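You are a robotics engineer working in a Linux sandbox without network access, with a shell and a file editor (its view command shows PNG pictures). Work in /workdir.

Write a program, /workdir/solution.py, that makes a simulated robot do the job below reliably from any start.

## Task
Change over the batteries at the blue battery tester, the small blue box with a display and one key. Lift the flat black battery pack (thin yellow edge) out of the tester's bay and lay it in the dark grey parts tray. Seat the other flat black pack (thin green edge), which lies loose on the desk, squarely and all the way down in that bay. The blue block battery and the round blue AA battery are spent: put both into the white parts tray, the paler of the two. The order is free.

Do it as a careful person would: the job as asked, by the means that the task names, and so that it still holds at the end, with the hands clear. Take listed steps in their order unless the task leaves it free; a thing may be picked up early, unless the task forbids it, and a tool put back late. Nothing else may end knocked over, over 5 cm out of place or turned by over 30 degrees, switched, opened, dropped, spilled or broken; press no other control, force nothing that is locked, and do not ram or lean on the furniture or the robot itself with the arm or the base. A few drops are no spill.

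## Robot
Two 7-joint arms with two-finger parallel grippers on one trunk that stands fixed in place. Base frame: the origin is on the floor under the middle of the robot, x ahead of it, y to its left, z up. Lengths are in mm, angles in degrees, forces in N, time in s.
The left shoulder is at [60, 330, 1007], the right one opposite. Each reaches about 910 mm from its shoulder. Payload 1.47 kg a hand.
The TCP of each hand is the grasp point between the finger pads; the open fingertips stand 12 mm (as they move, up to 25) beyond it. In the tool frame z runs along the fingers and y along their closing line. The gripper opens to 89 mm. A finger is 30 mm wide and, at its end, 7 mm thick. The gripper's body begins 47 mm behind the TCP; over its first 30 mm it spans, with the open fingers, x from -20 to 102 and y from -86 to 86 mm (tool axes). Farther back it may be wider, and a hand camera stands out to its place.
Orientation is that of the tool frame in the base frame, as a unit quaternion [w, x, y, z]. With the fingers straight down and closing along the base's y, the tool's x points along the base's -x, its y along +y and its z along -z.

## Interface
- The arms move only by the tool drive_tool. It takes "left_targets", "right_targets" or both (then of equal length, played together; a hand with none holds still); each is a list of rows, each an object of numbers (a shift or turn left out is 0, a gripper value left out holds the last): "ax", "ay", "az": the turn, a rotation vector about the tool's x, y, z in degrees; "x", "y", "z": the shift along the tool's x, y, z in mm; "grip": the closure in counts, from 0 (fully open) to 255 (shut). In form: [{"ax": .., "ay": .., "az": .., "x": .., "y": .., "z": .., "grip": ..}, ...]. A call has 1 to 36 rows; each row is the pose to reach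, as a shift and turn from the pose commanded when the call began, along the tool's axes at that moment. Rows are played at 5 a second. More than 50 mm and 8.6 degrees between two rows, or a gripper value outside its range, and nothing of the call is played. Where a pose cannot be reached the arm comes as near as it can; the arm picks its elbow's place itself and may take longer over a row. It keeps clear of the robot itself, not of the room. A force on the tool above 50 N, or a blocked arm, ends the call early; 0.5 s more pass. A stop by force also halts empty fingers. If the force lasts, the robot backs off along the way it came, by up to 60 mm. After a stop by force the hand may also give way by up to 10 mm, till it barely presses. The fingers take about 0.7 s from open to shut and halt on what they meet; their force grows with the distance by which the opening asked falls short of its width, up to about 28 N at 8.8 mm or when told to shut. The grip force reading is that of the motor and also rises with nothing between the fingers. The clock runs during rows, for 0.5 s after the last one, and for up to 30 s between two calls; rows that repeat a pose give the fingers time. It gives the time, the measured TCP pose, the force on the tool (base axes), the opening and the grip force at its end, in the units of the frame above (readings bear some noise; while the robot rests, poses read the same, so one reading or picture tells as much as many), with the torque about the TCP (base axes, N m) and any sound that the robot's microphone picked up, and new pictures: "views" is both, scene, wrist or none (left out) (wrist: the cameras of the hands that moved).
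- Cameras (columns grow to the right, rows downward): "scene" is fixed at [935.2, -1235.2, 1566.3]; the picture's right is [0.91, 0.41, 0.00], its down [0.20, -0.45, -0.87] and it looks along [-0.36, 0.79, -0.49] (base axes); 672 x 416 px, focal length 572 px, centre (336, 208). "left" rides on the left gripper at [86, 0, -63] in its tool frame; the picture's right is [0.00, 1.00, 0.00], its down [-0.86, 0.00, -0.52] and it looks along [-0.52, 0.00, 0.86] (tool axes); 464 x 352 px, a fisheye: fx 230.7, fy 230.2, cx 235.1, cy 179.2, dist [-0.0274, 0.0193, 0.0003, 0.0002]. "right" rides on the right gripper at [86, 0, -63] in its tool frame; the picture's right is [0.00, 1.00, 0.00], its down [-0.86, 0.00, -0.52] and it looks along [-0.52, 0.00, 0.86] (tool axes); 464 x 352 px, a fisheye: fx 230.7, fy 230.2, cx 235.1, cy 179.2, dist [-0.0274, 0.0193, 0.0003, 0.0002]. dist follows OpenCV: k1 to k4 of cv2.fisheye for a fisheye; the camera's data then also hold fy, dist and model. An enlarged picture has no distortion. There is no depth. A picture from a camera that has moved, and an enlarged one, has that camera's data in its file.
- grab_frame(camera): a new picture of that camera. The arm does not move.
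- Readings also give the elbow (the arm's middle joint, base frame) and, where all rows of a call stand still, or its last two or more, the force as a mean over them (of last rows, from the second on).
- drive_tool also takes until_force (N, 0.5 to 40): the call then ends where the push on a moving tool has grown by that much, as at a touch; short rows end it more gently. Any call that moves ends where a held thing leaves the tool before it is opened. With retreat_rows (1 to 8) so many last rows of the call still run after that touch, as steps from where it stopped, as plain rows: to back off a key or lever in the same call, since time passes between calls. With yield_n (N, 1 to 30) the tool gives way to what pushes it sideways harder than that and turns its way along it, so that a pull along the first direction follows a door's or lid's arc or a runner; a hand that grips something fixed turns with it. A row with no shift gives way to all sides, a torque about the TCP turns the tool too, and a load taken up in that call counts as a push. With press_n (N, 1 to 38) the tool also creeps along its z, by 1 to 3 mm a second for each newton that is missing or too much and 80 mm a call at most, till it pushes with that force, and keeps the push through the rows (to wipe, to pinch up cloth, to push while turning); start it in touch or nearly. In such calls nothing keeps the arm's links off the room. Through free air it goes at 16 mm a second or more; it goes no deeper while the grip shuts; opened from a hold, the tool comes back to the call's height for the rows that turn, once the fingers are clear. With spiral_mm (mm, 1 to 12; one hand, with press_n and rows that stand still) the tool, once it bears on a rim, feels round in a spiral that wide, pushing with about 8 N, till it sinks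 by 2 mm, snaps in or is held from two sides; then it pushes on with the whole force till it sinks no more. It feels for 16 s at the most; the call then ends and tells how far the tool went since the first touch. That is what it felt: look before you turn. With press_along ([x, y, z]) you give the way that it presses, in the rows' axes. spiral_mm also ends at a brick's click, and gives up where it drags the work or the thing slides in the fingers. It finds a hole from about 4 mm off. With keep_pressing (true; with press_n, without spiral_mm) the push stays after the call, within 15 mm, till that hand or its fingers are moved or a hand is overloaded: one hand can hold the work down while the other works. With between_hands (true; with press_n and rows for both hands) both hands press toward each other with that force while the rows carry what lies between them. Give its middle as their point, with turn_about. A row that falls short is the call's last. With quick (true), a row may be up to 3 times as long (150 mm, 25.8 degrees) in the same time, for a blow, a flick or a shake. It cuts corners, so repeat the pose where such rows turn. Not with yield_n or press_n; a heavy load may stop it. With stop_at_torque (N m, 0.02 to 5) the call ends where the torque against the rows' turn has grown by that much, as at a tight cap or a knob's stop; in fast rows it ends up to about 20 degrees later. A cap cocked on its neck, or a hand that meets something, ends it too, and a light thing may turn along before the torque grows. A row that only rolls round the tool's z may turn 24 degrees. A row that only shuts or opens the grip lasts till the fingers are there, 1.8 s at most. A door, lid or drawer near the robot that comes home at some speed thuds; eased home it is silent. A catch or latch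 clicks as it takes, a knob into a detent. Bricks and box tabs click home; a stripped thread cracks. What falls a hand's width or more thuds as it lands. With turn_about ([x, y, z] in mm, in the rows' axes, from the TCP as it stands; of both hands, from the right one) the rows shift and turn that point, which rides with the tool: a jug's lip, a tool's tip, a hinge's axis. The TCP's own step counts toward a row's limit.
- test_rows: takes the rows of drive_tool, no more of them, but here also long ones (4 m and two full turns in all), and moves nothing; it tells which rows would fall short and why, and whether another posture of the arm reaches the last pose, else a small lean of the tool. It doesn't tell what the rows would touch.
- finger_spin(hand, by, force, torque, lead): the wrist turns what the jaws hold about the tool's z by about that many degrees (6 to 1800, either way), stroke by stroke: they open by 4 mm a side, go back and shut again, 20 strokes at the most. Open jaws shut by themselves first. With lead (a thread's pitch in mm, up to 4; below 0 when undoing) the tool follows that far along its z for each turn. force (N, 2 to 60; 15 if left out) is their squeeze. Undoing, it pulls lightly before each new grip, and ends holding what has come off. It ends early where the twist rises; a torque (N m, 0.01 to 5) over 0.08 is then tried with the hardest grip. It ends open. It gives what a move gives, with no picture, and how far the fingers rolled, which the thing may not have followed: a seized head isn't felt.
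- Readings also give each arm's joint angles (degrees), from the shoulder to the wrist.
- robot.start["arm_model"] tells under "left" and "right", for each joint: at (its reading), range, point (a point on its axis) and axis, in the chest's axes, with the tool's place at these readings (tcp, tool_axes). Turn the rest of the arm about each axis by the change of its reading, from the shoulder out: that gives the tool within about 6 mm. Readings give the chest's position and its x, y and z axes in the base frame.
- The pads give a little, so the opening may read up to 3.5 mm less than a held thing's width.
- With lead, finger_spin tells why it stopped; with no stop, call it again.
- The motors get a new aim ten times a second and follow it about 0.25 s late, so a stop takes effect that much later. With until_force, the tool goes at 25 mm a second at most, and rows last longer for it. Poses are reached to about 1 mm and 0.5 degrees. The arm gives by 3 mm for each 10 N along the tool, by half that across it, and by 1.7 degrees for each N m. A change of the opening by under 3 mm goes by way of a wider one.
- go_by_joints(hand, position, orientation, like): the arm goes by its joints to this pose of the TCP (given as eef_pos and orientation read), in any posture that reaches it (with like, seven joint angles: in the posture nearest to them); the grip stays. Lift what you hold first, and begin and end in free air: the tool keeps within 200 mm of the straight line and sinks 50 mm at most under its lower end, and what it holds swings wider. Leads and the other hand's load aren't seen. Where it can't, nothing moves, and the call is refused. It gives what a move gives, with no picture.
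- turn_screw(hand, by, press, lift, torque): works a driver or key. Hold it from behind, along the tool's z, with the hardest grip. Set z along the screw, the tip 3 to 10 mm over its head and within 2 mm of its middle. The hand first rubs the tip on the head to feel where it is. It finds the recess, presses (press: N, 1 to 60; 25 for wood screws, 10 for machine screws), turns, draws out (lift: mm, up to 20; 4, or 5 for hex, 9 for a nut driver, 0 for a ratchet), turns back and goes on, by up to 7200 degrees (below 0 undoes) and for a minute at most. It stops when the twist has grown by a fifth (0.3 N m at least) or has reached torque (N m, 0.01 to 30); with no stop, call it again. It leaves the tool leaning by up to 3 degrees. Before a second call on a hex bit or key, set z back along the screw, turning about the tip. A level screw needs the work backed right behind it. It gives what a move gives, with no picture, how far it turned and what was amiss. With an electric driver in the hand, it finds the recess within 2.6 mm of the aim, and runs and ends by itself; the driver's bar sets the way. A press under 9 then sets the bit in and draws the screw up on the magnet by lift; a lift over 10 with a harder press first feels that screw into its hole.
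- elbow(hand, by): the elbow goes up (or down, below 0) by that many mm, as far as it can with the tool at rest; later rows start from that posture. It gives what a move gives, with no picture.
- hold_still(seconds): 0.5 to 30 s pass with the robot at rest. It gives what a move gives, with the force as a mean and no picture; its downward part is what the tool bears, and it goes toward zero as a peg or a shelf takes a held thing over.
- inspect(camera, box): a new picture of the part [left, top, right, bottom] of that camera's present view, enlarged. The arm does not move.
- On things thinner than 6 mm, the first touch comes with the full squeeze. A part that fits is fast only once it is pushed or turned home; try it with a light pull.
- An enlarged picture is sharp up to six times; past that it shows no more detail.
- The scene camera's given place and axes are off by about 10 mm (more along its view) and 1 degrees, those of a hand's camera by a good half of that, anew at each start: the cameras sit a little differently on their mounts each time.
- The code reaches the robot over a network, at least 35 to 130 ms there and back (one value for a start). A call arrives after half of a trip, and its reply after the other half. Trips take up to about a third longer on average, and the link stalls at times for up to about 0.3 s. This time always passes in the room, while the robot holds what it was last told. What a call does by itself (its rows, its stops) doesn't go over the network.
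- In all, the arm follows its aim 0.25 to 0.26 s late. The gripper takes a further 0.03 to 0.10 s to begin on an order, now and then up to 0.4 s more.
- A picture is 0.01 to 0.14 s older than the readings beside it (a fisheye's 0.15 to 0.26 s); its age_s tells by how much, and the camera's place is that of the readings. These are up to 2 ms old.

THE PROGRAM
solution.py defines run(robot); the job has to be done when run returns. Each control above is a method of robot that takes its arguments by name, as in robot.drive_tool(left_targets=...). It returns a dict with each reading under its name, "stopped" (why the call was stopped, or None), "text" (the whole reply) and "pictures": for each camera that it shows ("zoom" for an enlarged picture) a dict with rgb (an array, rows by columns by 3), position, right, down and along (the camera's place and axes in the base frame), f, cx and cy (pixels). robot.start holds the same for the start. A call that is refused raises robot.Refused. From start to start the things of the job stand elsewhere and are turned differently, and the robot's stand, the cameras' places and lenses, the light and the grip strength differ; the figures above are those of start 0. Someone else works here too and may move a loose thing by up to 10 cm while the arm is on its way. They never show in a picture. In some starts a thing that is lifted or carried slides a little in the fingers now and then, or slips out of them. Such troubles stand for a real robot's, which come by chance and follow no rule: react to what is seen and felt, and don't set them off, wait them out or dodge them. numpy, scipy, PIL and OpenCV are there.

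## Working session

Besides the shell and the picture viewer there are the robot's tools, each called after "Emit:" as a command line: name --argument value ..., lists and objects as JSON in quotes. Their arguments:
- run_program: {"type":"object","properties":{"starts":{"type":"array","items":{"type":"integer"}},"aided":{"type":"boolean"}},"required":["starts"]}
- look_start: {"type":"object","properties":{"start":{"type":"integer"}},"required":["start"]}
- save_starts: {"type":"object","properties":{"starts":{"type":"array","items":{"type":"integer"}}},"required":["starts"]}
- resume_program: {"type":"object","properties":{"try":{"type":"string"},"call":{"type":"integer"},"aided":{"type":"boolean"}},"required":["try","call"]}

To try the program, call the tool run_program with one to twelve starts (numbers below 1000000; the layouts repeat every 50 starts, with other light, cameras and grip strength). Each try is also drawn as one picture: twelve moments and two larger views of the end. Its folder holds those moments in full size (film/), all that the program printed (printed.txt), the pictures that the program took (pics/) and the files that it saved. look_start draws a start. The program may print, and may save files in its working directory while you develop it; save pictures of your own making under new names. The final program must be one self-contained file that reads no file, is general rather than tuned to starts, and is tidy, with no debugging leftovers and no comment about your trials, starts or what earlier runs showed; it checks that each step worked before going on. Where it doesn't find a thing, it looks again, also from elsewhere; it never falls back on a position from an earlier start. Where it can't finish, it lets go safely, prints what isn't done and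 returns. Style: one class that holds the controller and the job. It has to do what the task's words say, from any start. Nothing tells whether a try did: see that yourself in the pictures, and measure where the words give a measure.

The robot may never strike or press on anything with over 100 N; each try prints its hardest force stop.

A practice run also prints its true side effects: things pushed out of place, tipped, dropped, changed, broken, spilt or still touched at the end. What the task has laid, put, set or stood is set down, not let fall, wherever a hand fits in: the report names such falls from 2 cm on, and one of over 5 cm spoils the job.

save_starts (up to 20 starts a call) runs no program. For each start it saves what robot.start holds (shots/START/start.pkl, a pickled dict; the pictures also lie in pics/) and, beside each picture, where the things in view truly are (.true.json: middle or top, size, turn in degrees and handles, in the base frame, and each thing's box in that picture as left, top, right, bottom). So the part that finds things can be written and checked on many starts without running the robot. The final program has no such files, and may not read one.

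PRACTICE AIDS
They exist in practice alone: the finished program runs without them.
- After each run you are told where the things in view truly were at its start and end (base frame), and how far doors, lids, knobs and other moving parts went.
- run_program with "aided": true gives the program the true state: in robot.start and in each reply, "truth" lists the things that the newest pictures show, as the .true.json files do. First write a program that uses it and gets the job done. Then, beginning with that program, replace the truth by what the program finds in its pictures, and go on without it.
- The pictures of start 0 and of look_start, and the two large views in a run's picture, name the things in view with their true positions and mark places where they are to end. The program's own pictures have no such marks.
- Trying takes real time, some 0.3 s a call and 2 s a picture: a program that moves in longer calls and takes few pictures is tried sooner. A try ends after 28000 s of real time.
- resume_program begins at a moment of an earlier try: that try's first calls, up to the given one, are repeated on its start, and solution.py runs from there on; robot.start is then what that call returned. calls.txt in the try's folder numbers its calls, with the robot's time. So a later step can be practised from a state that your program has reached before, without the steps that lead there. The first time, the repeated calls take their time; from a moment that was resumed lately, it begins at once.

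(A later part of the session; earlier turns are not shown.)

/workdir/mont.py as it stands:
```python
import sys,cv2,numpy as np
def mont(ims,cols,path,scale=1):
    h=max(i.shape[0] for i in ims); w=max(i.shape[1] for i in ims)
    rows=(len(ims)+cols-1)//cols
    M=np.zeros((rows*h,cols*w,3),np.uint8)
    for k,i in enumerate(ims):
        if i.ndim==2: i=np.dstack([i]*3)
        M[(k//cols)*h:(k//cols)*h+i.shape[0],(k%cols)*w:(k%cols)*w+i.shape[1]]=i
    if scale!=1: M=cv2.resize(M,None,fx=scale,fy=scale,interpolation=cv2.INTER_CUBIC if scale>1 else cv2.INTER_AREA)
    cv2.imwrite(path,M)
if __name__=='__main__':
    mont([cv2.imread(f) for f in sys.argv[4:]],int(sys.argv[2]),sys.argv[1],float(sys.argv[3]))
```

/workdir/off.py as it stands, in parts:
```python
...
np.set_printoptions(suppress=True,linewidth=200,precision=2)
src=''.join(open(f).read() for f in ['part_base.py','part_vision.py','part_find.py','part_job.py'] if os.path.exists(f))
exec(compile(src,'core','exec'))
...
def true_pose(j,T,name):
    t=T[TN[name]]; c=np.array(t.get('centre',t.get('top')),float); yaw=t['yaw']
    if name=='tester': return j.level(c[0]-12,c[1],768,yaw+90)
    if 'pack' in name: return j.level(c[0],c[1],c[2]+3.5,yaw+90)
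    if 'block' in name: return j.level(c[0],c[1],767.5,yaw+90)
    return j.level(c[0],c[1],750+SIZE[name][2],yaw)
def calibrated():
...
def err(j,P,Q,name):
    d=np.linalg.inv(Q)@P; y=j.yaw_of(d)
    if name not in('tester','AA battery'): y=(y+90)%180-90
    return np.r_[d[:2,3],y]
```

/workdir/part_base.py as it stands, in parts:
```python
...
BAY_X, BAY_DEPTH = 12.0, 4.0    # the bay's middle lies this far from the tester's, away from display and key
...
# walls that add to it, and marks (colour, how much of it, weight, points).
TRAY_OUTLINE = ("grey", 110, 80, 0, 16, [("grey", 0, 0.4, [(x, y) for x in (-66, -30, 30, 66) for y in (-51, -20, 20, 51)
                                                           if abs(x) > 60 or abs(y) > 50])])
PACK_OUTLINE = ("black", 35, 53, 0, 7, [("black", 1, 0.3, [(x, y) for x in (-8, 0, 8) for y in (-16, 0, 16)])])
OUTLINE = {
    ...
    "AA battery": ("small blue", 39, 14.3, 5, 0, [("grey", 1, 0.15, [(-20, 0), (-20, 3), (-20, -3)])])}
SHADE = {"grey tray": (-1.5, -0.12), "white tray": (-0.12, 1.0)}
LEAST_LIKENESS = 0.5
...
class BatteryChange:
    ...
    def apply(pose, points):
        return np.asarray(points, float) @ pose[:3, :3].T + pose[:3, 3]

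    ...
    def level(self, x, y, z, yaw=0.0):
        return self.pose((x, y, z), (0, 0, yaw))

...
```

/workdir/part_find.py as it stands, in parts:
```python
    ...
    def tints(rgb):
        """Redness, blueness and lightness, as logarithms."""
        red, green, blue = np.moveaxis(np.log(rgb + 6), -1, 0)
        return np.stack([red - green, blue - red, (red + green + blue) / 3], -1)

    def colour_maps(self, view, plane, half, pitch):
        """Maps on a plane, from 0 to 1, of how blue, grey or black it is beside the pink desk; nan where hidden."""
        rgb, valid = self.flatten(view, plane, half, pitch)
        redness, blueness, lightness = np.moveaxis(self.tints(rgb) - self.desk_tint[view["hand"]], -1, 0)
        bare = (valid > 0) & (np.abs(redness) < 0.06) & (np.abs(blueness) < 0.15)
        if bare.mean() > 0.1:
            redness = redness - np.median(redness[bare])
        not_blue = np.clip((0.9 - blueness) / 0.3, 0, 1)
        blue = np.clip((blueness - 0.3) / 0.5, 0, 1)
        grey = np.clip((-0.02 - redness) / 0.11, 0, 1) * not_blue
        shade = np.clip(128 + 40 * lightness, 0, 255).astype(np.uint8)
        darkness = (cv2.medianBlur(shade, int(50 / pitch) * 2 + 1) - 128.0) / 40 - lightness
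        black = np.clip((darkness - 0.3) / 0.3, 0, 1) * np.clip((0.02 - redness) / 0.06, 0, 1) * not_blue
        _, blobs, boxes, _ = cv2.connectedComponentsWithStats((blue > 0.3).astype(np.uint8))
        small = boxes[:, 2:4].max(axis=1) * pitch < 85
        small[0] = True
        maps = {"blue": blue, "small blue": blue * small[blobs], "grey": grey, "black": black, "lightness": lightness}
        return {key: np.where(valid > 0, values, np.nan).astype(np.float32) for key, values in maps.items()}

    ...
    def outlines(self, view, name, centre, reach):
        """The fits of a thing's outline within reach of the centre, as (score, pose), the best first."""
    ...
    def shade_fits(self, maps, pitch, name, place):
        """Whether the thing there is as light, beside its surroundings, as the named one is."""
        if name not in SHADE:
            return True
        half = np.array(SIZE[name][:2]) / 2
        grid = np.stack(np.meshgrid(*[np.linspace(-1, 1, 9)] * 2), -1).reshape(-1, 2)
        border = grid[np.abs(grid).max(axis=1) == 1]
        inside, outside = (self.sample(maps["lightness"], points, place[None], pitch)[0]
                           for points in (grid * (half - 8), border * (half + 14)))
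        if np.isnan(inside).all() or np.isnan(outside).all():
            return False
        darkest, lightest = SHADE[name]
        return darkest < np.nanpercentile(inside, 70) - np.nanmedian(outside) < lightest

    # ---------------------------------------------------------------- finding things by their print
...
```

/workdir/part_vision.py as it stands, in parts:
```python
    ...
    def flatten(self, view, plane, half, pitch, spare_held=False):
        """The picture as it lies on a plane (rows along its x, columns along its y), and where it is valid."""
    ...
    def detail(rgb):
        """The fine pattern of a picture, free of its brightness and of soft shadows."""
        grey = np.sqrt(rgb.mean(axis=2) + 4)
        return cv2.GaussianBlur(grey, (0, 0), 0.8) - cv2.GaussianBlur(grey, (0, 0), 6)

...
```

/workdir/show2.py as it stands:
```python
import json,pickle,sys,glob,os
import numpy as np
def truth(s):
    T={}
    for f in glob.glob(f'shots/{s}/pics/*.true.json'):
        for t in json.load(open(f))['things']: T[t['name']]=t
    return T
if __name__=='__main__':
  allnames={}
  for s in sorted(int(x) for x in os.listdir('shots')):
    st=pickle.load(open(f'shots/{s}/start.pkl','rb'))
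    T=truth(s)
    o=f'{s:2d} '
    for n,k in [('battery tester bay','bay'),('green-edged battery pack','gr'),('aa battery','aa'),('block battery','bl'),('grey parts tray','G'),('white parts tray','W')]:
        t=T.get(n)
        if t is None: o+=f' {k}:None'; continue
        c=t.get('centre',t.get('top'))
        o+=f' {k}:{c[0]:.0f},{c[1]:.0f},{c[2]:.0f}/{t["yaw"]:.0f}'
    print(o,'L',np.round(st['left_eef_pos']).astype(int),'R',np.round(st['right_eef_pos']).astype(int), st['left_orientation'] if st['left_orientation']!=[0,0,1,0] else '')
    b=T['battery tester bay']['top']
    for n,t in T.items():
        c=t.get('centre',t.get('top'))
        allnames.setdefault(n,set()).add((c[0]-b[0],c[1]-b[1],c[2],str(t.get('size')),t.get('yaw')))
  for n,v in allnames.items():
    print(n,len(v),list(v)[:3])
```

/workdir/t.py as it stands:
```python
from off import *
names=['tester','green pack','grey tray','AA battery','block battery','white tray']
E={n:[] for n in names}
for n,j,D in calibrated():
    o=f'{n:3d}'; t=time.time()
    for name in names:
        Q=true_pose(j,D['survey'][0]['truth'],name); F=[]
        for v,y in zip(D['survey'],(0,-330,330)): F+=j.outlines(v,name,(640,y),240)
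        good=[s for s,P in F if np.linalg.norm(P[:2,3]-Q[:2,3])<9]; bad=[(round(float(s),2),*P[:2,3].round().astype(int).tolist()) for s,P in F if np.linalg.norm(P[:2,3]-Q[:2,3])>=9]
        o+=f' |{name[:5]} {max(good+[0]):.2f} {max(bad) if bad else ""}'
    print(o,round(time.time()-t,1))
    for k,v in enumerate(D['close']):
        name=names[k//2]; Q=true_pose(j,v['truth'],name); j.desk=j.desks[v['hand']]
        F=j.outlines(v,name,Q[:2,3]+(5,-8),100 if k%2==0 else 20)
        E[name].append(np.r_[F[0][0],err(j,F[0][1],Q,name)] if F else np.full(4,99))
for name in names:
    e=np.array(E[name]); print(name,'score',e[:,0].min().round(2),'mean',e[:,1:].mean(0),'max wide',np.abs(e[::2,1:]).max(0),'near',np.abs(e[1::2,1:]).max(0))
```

View /workdir/start0/pics/000_scene.png

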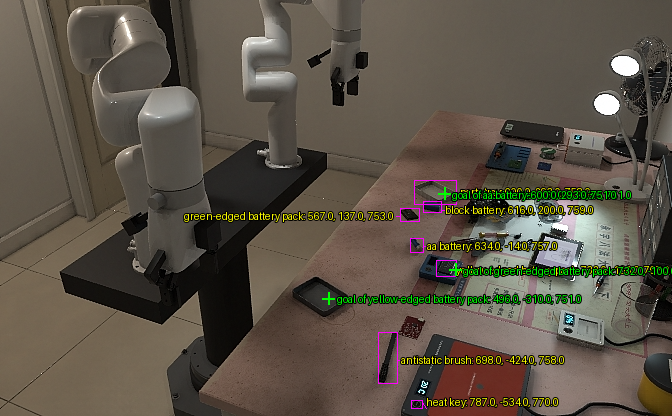

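```bash
cd /workdir && cat > t4.py <<'E'
from off import *
ims=[]
for n,j,D in calibrated():
    if n in (91,131,103,88):
        for v in D['survey']: ims.append(v['rgb'][...,::-1])
mont(ims,3,'v/a.png',1)
E
python3 t4.py; nproc; python3 show2.py | head -50 | cut -c1-170
```

```text
2
 0  bay:732,-100,764/-90 gr:567,137,753/-48 aa:634,-14,757/130 bl:616,200,759/-90 G:496,-310,751/159 W:600,293,751/150 L [ 369  132 1077] R [ 446 -673 1027] 
 1  bay:732,-100,764/-90 gr:512,-106,753/-54 aa:636,84,757/17 bl:616,200,759/-90 G:547,-208,751/10 W:473,123,751/-107 L [ 442  136 1025] R [ 438 -151 1045] 
 2  bay:732,-100,764/-90 gr:455,50,753/26 aa:650,64,757/110 bl:616,200,759/-90 G:574,-334,751/112 W:487,191,751/4 L [ 440  144 1000] R [ 424 -186 1024] 
 3  bay:782,-100,764/-90 gr:630,-20,753/-18 aa:654,68,757/169 bl:666,200,759/-90 G:513,-361,751/-91 W:528,206,751/0 L [ 419  196 1086] R [ 423 -189 1049] 
 4  bay:732,-100,764/-90 gr:641,-7,753/138 aa:629,85,757/68 bl:616,200,759/-90 G:465,-293,751/-88 W:545,64,751/-99 L [ 417  202 1018] R [ 466 -162 1012] 
 5  bay:832,-100,764/-90 gr:576,-31,753/178 aa:712,20,757/-140 bl:716,200,759/-90 G:630,-342,751/79 W:666,302,751/116 L [ 442  136 1058] R [ 434 -160  990] 
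 6  bay:732,-100,764/-90 gr:520,-243,753/-173 aa:619,-19,757/-150 bl:616,200,759/-90 G:466,-105,751/-73 W:597,342,751/-59 L [ 437  152 1025] R [ 351 -605 1087] 
 7  bay:782,-100,764/-90 gr:588,27,753/-85 aa:695,75,757/143 bl:666,200,759/-90 G:542,-336,751/140 W:587,316,751/-151 L [ 466  261 1024] R [ 427 -180 1011] 
 8  bay:782,-50,764/-90 gr:582,-65,753/23 aa:693,-21,757/106 bl:666,250,759/-90 G:558,-237,751/83 W:501,218,751/12 L [ 428  176 1070] R [ 410 -215 1051] 
 9  bay:782,-100,764/-90 gr:573,-87,753/-81 aa:682,-75,757/135 bl:666,200,759/-90 G:495,-254,751/-69 W:594,375,751/15 L [ 423  187 1070] R [ 431 -168 1043] 
10  bay:782,-100,764/-90 gr:522,-316,753/-131 aa:691,93,757/-19 bl:666,200,759/-90 G:560,-160,751/-53 W:582,38,751/-82 L [ 442  136 1018] R [ 409 -216 1053] 
11  bay:782,-50,764/-90 gr:615,64,753/36 aa:668,-27,757/-50 bl:666,250,759/-90 G:673,-199,751/-153 W:587,361,751/128 L [431 169 998] R [ 376 -110 1071] 
12  bay:732,-100,764/-90 gr:448,16,753/105 aa:633,-23,757/3 bl:616,200,759/-90 G:489,-399,751/57 W:619,329,751/70 L [ 448  228 1027] R [ 435 -159 1049] 
13  bay:782,-100,764/-90 gr:694,92,753/-60 aa:655,-24,757/74 bl:666,200,759/-90 G:544,-211,751/-159 W:584,321,751/-174 L [592 302 999] R [ 374 -115 1077] [0.001, 0.0, 1.0
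14  bay:732,-100,764/-90 gr:465,-56,753/-103 aa:646,17,757/-90 bl:616,200,759/-90 G:468,-312,751/12 W:588,290,751/31 L [ 432  165 1069] R [ 440 -145  991] 
15  bay:832,-100,764/-90 gr:553,90,753/47 aa:759,17,757/-78 bl:716,200,759/-90 G:549,-192,751/-95 W:570,301,751/100 L [ 429  174 1011] R [ 359 -157 1086] 
16  bay:782,-100,764/-90 gr:666,-69,753/-148 aa:654,68,757/-162 bl:666,200,759/-90 G:595,-261,751/-130 W:511,46,751/140 L [ 446  123 1052] R [ 417 -200 1066] 
17  bay:732,-150,764/-90 gr:433,17,753/117 aa:628,-39,757/69 bl:616,150,759/-90 G:524,-163,751/-9 W:563,315,751/32 L [440 144 997] R [ 423 -189 1036] 
18  bay:732,-50,764/-90 gr:539,-148,753/-25 aa:631,163,757/15 bl:616,250,759/-90 G:489,-45,751/98 W:483,266,751/-162 L [ 421  192 1086] R [ 427 -180 1036] 
19  bay:782,-50,764/-90 gr:680,-64,753/72 aa:653,41,757/-170 bl:666,250,759/-90 G:510,-164,751/70 W:550,295,751/150 L [ 411  212 1087] R [ 442 -138 1009] 
20  bay:782,-100,764/-90 gr:639,-63,753/34 aa:664,0,757/39 bl:666,200,759/-90 G:614,-196,751/115 W:507,152,751/135 L [ 431  169 1053] R [ 404 -227 1049] 
21  bay:782,-100,764/-90 gr:582,-101,753/-23 aa:703,121,757/-168 bl:666,200,759/-90 G:501,-386,751/114 W:585,107,751/-21 L [606 273 982] R [ 421 -193 1038] 
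22  bay:832,-100,764/-90 gr:568,-300,753/-171 aa:701,-11,757/-29 bl:716,200,759/-90 G:573,-398,751/-146 W:724,349,751/77 L [ 427  178 1037] R [ 429 -173 1019] 
23  bay:782,-100,764/-90 gr:523,106,753/-13 aa:691,-36,757/108 bl:666,200,759/-90 G:601,-410,751/39 W:602,359,751/-64 L [ 442  139 1023] R [ 417 -200 1028] 
24  bay:832,-100,764/-90 gr:613,-112,753/4 aa:720,-12,757/-54 bl:716,200,759/-90 G:692,-385,751/-137 W:711,350,751/-10 L [ 415  205 1069] R [ 414 -206 1078] 
25  bay:782,-100,764/-90 gr:638,-236,753/-34 aa:688,11,757/177 bl:666,200,759/-90 G:510,-376,751/158 W:512,161,751/-172 L [ 429  175 1078] R [ 438 -282 1018] 
26  bay:782,-100,764/-90 gr:534,-104,753/156 aa:661,81,757/-32 bl:666,200,759/-90 G:568,-322,751/56 W:545,137,751/34 L [ 442  137 1012] R [ 427 -178 1060] 
27  bay:782,-150,764/-90 gr:568,-204,753/-130 aa:666,57,757/118 bl:666,150,759/-90 G:627,-358,751/149 W:510,-24,751/-45 L [436 156 994] R [ 412 -210 1034] 
28  bay:782,-100,764/-90 gr:524,-34,753/107 aa:651,-3,757/122 bl:666,200,759/-90 G:515,-159,751/-29 W:633,337,751/118 L [ 422  190 1070] R [ 430 -172 1023] 
29  bay:782,-150,764/-90 gr:561,81,753/-129 aa:693,-37,757/-132 bl:666,150,759/-90 G:502,-279,751/173 W:548,245,751/-148 L [ 423  188 1085] R [ 436 -156  993] 
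30  bay:782,-150,764/-90 gr:671,-364,753/7 aa:664,-64,757/-29 bl:666,150,759/-90 G:547,-434,751/64 W:564,3,751/-73 L [ 454   90 1028] R [ 387 -254 1068] 
31  bay:782,-50,764/-90 gr:682,-187,753/177 aa:693,19,757/92 bl:666,250,759/-90 G:506,-42,751/13 W:632,136,751/-11 L [ 425  184 1069] R [ 417 -200 1065] 
32  bay:782,-50,764/-90 gr:575,-93,753/172 aa:651,116,757/-110 bl:666,250,759/-90 G:573,-202,751/-166 W:506,90,751/-165 L [ 419  196 1031] R [ 363 -147 1083] 
33  bay:732,-50,764/-90 gr:544,-160,753/59 aa:647,87,757/-106 bl:616,250,759/-90 G:460,-317,751/133 W:529,102,751/-49 L [ 444  130 1040] R [ 435 -228 1017] 
34  bay:732,-50,764/-90 gr:457,14,753/100 aa:629,-28,757/-56 bl:616,250,759/-90 G:452,-229,751/-1 W:615,161,751/-170 L [ 428  175 1078] R [ 426 -180 1002] 
35  bay:782,-100,764/-90 gr:531,-82,753/64 aa:677,-15,757/165 bl:666,200,759/-90 G:539,-418,751/-75 W:590,81,751/-52 L [ 382   85 1075] R [ 479 -236 1013] 
36  bay:782,-100,764/-90 gr:473,-286,753/-98 aa:665,23,757/-69 bl:666,200,759/-90 G:586,-308,751/86 W:526,23,751/-152 L [448 117 997] R [ 384 -258 1087] 
37  bay:782,-100,764/-90 gr:487,-121,753/-179 aa:670,-9,757/63 bl:666,200,759/-90 G:646,-305,751/-54 W:562,90,751/82 L [ 435  157 1029] R [ 421 -193 1047] 
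38  bay:832,-50,764/-90 gr:725,37,753/112 aa:729,126,757/-132 bl:716,250,759/-90 G:665,-329,751/89 W:604,410,751/39 L [ 420  194 1032] R [ 464 -652 1054] 
39  bay:732,-100,764/-90 gr:493,-282,753/-77 aa:609,10,757/-41 bl:616,200,759/-90 G:605,-350,751/-169 W:490,160,751/-15 L [ 372  121 1083] R [ 486 -219  978] 
40  bay:782,-150,764/-90 gr:509,-12,753/-137 aa:687,48,757/45 bl:666,150,759/-90 G:576,-183,751/-60 W:505,222,751/-61 L [ 442  137 1013] R [ 414 -208 1085] 
41  bay:732,-150,764/-90 gr:450,-258,753/117 aa:635,-43,757/-17 bl:616,150,759/-90 G:548,-164,751/-8 W:458,12,751/-179 L [ 379  100 1079] R [ 403 -227 1087] 
42  bay:782,-150,764/-90 gr:622,-176,753/125 aa:669,-87,757/11 bl:666,150,759/-90 G:604,-396,751/-169 W:556,170,751/-95 L [ 454   90 1019] R [ 534 -324  986] 
43  bay:782,-100,764/-90 gr:547,-301,753/87 aa:690,64,757/-151 bl:666,200,759/-90 G:642,-313,751/109 W:537,-52,751/118 L [ 448  115 1003] R [ 432 -274 1031] 
44  bay:782,-100,764/-90 gr:481,-251,753/143 aa:669,-4,757/-93 bl:666,200,759/-90 G:557,-367,751/110 W:656,357,751/152 L [439 146 991] R [ 477 -262  997] 
45  bay:782,-100,764/-90 gr:542,-190,753/-101 aa:706,-32,757/-178 bl:666,200,759/-90 G:505,-384,751/-35 W:580,332,751/29 L [ 420  195 1051] R [ 489 -305 1014] 
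46  bay:832,-50,764/-90 gr:664,-240,753/-62 aa:749,139,757/86 bl:716,250,759/-90 G:679,-400,751/-134 W:646,361,751/-47 L [ 440  145 1002] R [ 418 -197 1056] 
47  bay:782,-150,764/-90 gr:691,-48,753/-31 aa:664,26,757/-91 bl:666,150,759/-90 G:506,-308,751/-165 W:587,134,751/-87 L [ 425  184 1074] R [ 408 -218 1087] 
48  bay:832,-150,764/-90 gr:554,-364,753/-138 aa:732,-84,757/133 bl:716,150,759/-90 G:639,-90,751/-79 W:569,39,751/-162 L [ 440  142 1011] R [ 568 -310 1023] 
49  bay:782,-100,764/-90 gr:707,-191,753/84 aa:697,-24,757/171 bl:666,200,759/-90 G:516,-278,751/-27 W:512,99,751/-120 L [497 195 990] R [ 428 -177 1025] [-0.001, 0.001, Exception ignored on flushing sys.stdout:
BrokenPipeError: [Errno 32] Broken pipe
```

View /workdir/v/a.png

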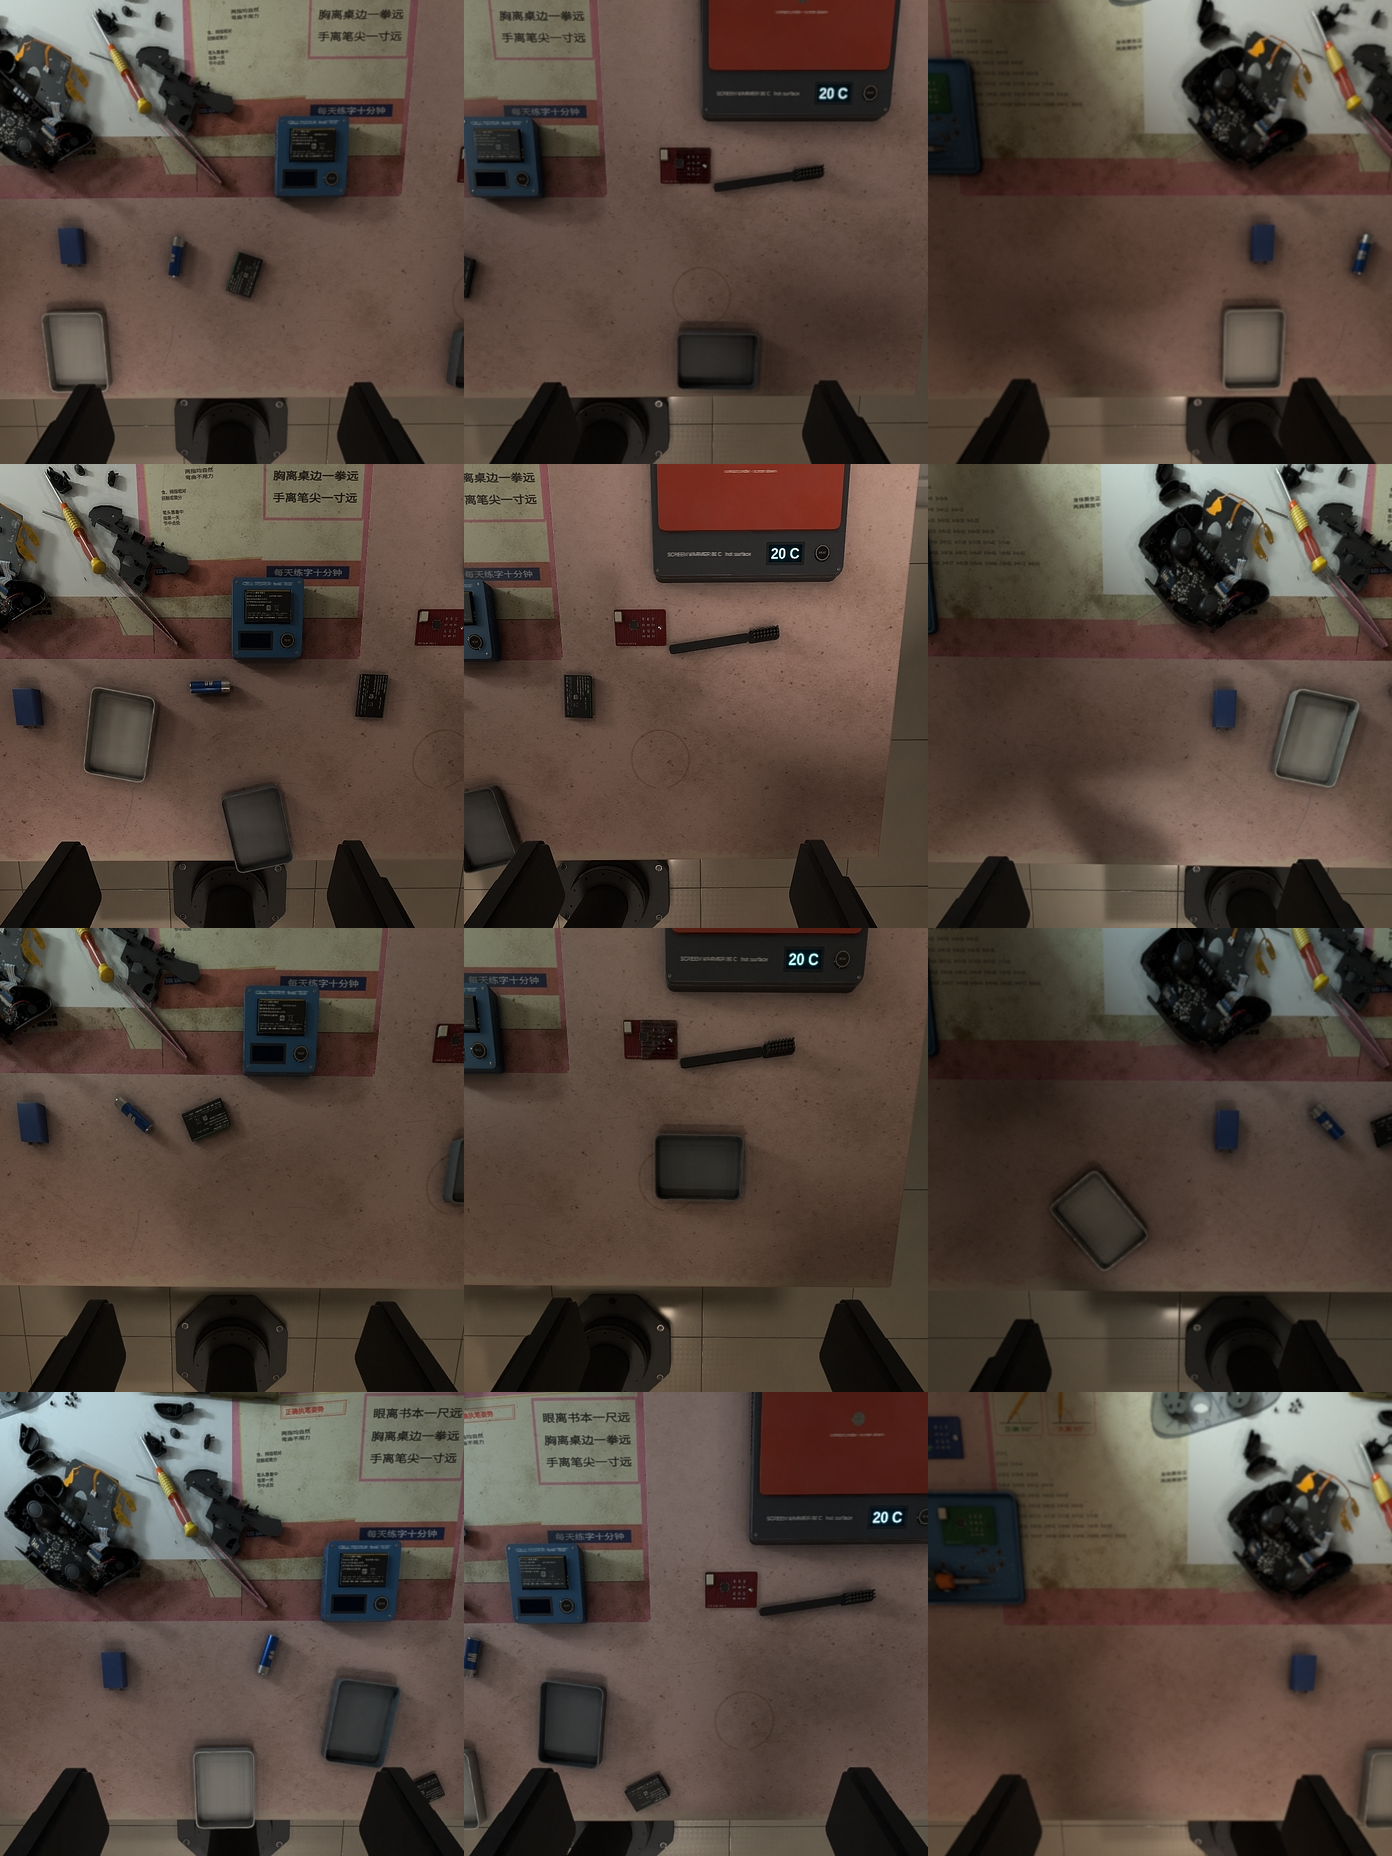

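```bash
cd /workdir && cat > t4.py <<'E'
from off import *
for n,j,D in calibrated():
    o=f'{n:3d}'
    T=true_pose(j,D['survey'][0]['truth'],'tester')
    L={'grey':true_pose(j,D['survey'][0]['truth'],'grey tray'),'white':true_pose(j,D['survey'][0]['truth'],'white tray'),'mat':j.level(T[0,3]+103,T[1,3]-50,750,90),'floor':j.level(T[0,3]-370,-150,750,90)}
    for k,P in L.items():
        best=None
        for v in D['survey']:
            f,ok=j.flatten(v,P,(45,30) if k!='floor' else (45,15),1)
            if best is None or ok.sum()>best[0]:
                t=j.tints(f)[ok>0]-j.desk_tint[v['hand']]
                if ok.sum()>50:
                  d=np.abs(j.detail(f))[ok>0]
                  best=(ok.sum(),np.median(t,0),np.mean(d))
        if best: r,b,l=best[1]; o+=f' |{k} r{r:5.2f} b-g{b+r:5.2f} l{l:5.2f} d{best[2]:.2f}'
    print(o)
E
python3 t4.py
```

```text
103 |grey r-0.17 b-g 0.07 l-0.64 d0.15 |white r-0.16 b-g 0.03 l 0.27 d0.14 |mat r-0.20 b-g-0.06 l 0.28 d0.17 |floor r-0.09 b-g-0.06 l-0.00 d0.17
 65 |grey r-0.18 b-g 0.08 l-0.53 d0.13 |white r-0.17 b-g 0.04 l 0.40 d0.14 |mat r-0.21 b-g-0.05 l 0.49 d0.11 |floor r-0.10 b-g-0.05 l-0.07 d0.09
106 |grey r-0.17 b-g 0.08 l-0.42 d0.14 |white r-0.13 b-g 0.00 l-0.07 d0.16 |mat r-0.18 b-g-0.08 l 0.27 d0.12 |floor r-0.09 b-g-0.05 l 0.02 d0.05
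113 |grey r-0.19 b-g 0.07 l-0.62 d0.14 |white r-0.14 b-g 0.01 l 0.23 d0.14 |mat r-0.20 b-g-0.06 l 0.22 d0.19 |floor r-0.12 b-g-0.01 l-1.22 d0.27
131 |grey r-0.18 b-g 0.08 l-0.30 d0.11 |white r-0.17 b-g 0.02 l 0.05 d0.13 |mat r-0.20 b-g-0.06 l 0.29 d0.12 |floor r-0.10 b-g 0.01 l-1.62 d0.27
149 |grey r-0.18 b-g 0.07 l-0.53 d0.16 |white r-0.16 b-g 0.04 l 0.16 d0.26 |mat r-0.20 b-g-0.06 l 0.15 d0.12 |floor r-0.09 b-g-0.05 l-0.09 d0.10
 72 |grey r-0.18 b-g 0.08 l-0.61 d0.09 |white r-0.14 b-g 0.00 l 0.01 d0.15 |mat r-0.21 b-g-0.05 l 0.40 d0.10 |floor r-0.10 b-g-0.05 l 0.01 d0.09
 80 |grey r-0.16 b-g 0.04 l-0.90 d0.10 |white r-0.16 b-g 0.02 l 0.08 d0.13 |mat r-0.20 b-g-0.06 l 0.23 d0.14 |floor r-0.08 b-g-0.07 l-0.03 d0.12
 88 |grey r-0.20 b-g 0.09 l-0.49 d0.13 |white r-0.13 b-g-0.01 l-0.19 d0.08 |mat r-0.23 b-g-0.03 l 0.38 d0.05 |floor r-0.09 b-g-0.06 l 0.01 d0.09
 91 |grey r-0.18 b-g 0.07 l-0.47 d0.13 |white r-0.13 b-g 0.00 l 0.15 d0.16 |mat r-0.18 b-g-0.07 l 0.24 d0.21 |floor r-0.06 b-g-0.08 l 0.05 d0.18
 96 |grey r-0.21 b-g 0.09 l-0.50 d0.10 |white r-0.15 b-g 0.01 l 0.09 d0.12 |mat r-0.20 b-g-0.06 l 0.33 d0.08 |floor r-0.10 b-g-0.05 l-0.09 d0.13
 98 |grey r-0.20 b-g 0.08 l-0.37 d0.10 |white r-0.16 b-g 0.04 l 0.40 d0.11 |mat r-0.21 b-g-0.06 l 0.58 d0.08 |floor r-0.10 b-g-0.04 l 0.31 d0.12
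```

```bash
cd /workdir && python3 - <<'E'
s=open('part_base.py').read()
a=s.index('TRAY_OUTLINE = '); b=s.index('PACK_OUTLINE = ')
s=s[:a]+'TRAY_OUTLINE = ("grey", 110, 80, 0, 16, [])\n'+s[b:]
open('part_base.py','w').write(s)
s=open('part_find.py').read()
s=s.replace('''        if bare.mean() > 0.1:
            redness = redness - np.median(redness[bare])
''','''        if bare.mean() > 0.1:
            redness, blueness = redness - np.median(redness[bare]), blueness - np.median(blueness[bare])
        not_yellow = np.clip((cv2.GaussianBlur(blueness + redness, (0, 0), 1 / pitch) + 0.045) / 0.035, 0, 1)
''').replace('0, 1) * not_blue\n        shade','0, 1) * not_blue * not_yellow\n        shade')
s=s.replace('''        darkest, lightest = SHADE[name]
''','''        darkest, lightest = SHADE[name]
        self.dbg = np.nanpercentile(inside, 70) - np.nanmedian(outside)
''')
open('part_find.py','w').write(s)
E
python3 t.py; cat > t4.py <<'E'
from off import *
ims=[]
for n,j,D in calibrated():
    o=f'{n:3d}'
    for name,ks in (('grey tray',(4,5)),('white tray',(10,11))):
        o+=' |'
        for v in D['survey']+[D['close'][k] for k in ks]:
            Q=true_pose(j,v['truth'],name); F=j.outlines(v,name,Q[:2,3],10)
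            if F:
                m=j.colour_maps(v,F[0][1],100,1.); j.shade_fits(m,1.,name,np.array([0,0,0.])); o+=f' {j.dbg:.2f}'
    print(o)
    if n in (91,131,88,106):
        for v,y in zip(D['survey'],(0,-330,330)):
            m=j.colour_maps(v,j.level(640,y,766),240,1.)
            ims.append(np.nan_to_num(m['grey']*255,nan=60).astype(np.uint8)[::-1,::-1])
mont(ims,3,'v/a.png',.7)
E
python3 t4.py
```

```text
103 |teste 0.89  |green 0.83  |grey  0.92  |AA ba 0.93  |block 0.94  |white 0.74  2.8
 65 |teste 0.86  |green 0.61 (0.55, 837, -106) |grey  0.98  |AA ba 0.84  |block 0.93  |white 0.72 (0.55, 816, -86) 2.6
106 |teste 0.88  |green 0.94  |grey  0.83  |AA ba 0.83  |block 0.95  |white 0.90  2.6
113 |teste 0.91  |green 0.86 (0.71, 786, -106) |grey  0.99  |AA ba 0.90  |block 0.93  |white 0.90 (0.56, 766, -87) 2.7
131 |teste 0.83  |green 0.83 (0.68, 786, -50) |grey  0.62  |AA ba 0.89  |block 0.97  |white 0.84  2.6
149 |teste 0.91  |green 0.79 (0.63, 788, -104) |grey  0.70  |AA ba 0.95  |block 0.96  |white 0.92  2.8
 72 |teste 0.87  |green 0.86  |grey  0.94  |AA ba 0.88  |block 0.90  |white 0.82 (0.52, 813, -85) 2.6
 80 |teste 0.92  |green 0.71 (0.51, 788, -155) |grey  0.97  |AA ba 0.91  |block 0.98  |white 0.88  2.7
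 88 |teste 0.79  |green 0.81 (0.65, 840, -52) |grey  0.90  |AA ba 0.92  |block 0.99  |white 0.67 (0.56, 889, 227) 2.3
 91 |teste 0.90  |green 0.77 (0.57, 733, -157) |grey  0.95  |AA ba 0.90  |block 0.94  |white 0.80  2.9
 96 |teste 0.81  |green 0.79 (0.51, 840, -52) |grey  0.98  |AA ba 0.90  |block 0.92  |white 0.94 (0.59, 887, 226) 2.5
 98 |teste 0.83  |green 0.86 (0.54, 838, -160) |grey  0.99  |AA ba 0.94  |block 0.93  |white 0.80  2.9
tester score 0.76 mean [-0.06 -0.22 -0.41] max wide [1.34 1.57 1.5 ] near [1.38 1.64 1.66]
green pack score 0.67 mean [-0.43 -0.34 -0.58] max wide [1.63 1.61 4.21] near [1.64 1.23 2.03]
grey tray score 0.69 mean [ 0.5   0.05 -0.34] max wide [1.25 1.12 1.58] near [1.32 1.15 1.46]
AA battery score 0.85 mean [0.83 0.11 0.31] max wide [1.32 0.72 1.41] near [1.35 0.55 1.64]
block battery score 1.0 mean [ 2.03 -0.01  0.22] max wide [2.48 0.74 1.47] near [2.38 0.52 1.62]
white tray score 0.56 mean [-0.03  0.01  0.18] max wide [0.64 0.6  1.  ] near [0.52 0.5  1.48]
103 | -0.43 -0.21 -0.20 | 0.23 0.29 0.26 0.27
 65 | -0.30 -0.16 -0.37 -0.39 | 0.35 0.21 0.07 0.09
106 | -0.34 -0.37 -0.33 -0.34 | 0.14 0.17 0.20
113 | -0.42 -0.43 -0.42 -0.40 | 0.19 0.14 0.15
131 | -0.13 -0.26 -0.25 | 0.05 0.08 0.07 0.07
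149 | -0.36 -0.29 -0.36 -0.37 | 0.22 0.22 0.15 0.20
 72 | -0.35 -0.31 -0.28 | 0.25 0.26 0.38
 80 | -0.53 -0.55 -0.56 | 0.11 0.45 0.24 0.04 0.07
 88 | -0.46 -0.39 -0.40 | 0.10 0.15 0.16
 91 | -0.40 -0.41 -0.41 -0.42 | 0.34 0.46 0.10 0.13
 96 | -0.43 -0.48 -0.47 | 0.12 0.10 0.11
 98 | -0.49 -0.43 -0.52 -0.53 | 0.23 0.37 0.07 0.09
```

View /workdir/v/a.png

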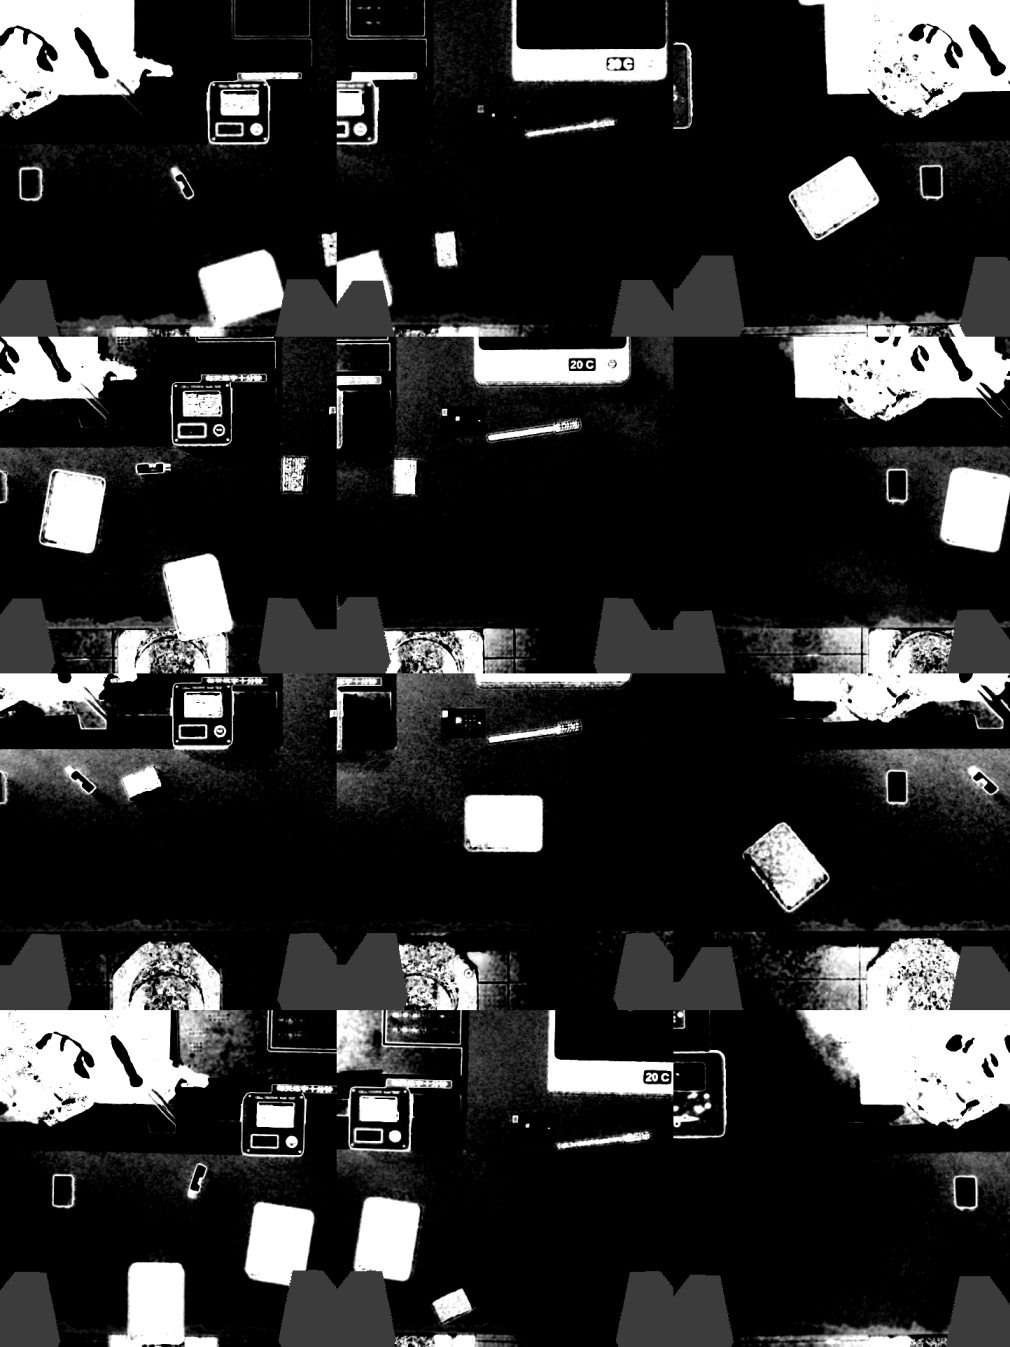

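```bash
cd /workdir && python3 - <<'E'
s=open('part_base.py').read()
s=s.replace('TRAY_OUTLINE = ("grey", 110, 80, 0, 16, [])','TRAY_OUTLINE = ("grey", 110, 80, 0, 16, [("blue", 0, 0.5, [(x, y) for x in (-45, 0, 45) for y in (-32, 32)])])')
s=s.replace('SHADE = {"grey tray": (-1.5, -0.12), "white tray": (-0.12, 1.0)}','SHADE = {"grey tray": (-1.5, -0.04), "white tray": (-0.04, 1.0)}')
open('part_base.py','w').write(s)
s=open('part_find.py').read()
s=s.replace('+ 0.045) / 0.035','+ 0.055) / 0.035').replace("        self.dbg = np.nanpercentile(inside, 70) - np.nanmedian(outside)\n","")
open('part_find.py','w').write(s)
E
cat > t4.py <<'E'
from off import *
ims=[]
for n,j,D in calibrated():
    v=D['close'][1]; Q=true_pose(j,v['truth'],'tester'); T=j.outlines(v,'tester',Q[:2,3]+(5,-8),20)[0][1]
    print(n,err(j,T,Q,'tester'),j.desk)
    f,ok=j.flatten(v,T,56,.25); im=np.clip(255*(f/ np.percentile(f,99))**.6,0,255).astype(np.uint8)[...,::-1].copy()
    c=224
    for x in(-44,44):
        for y in (-42,42): cv2.drawMarker(im,(int(c+y*4),int(c+x*4)),(0,0,255),0,20)
    for x in(-17.5,17.5):
        for y in (-26.5,26.5):
            p=j.apply(T,(BAY_X+x,y,3)); e=v['camera'][:3,3]; q=j.apply(np.linalg.inv(T),e+(p-e)*(e[2]-T[2,3])/(e[2]-p[2]))
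            cv2.drawMarker(im,(int(round(c+q[1]*4)),int(round(c+q[0]*4))),(0,255,0),0,12)
    ims.append(im[::-1,::-1])
mont(ims,4,'v/a.png',1)
E
python3 t4.py
```

```text
103 [ 0.05 -1.08 -1.12] 750.674072214293
65 [-0.25  0.1  -0.62] 750.7962090538704
106 [ 0.23 -1.22  0.  ] 750.3137529242268
113 [ 0.12 -0.85 -0.36] 750.5355095490894
131 [-0.25  0.76  0.16] 751.2351459066477
149 [0.52 0.09 0.09] 750.590555174266
72 [-1.38 -0.39 -0.01] 749.460098551916
80 [ 0.8  -0.03 -0.02] 750.2820079167002
88 [ 0.25  0.01 -0.2 ] 751.2190732587937
91 [ 0.08  0.62 -1.66] 750.6273380375779
96 [-0.1  -1.64  0.36] 750.4976866713239
98 [-0.4   0.35 -1.18] 750.3146236003596
```

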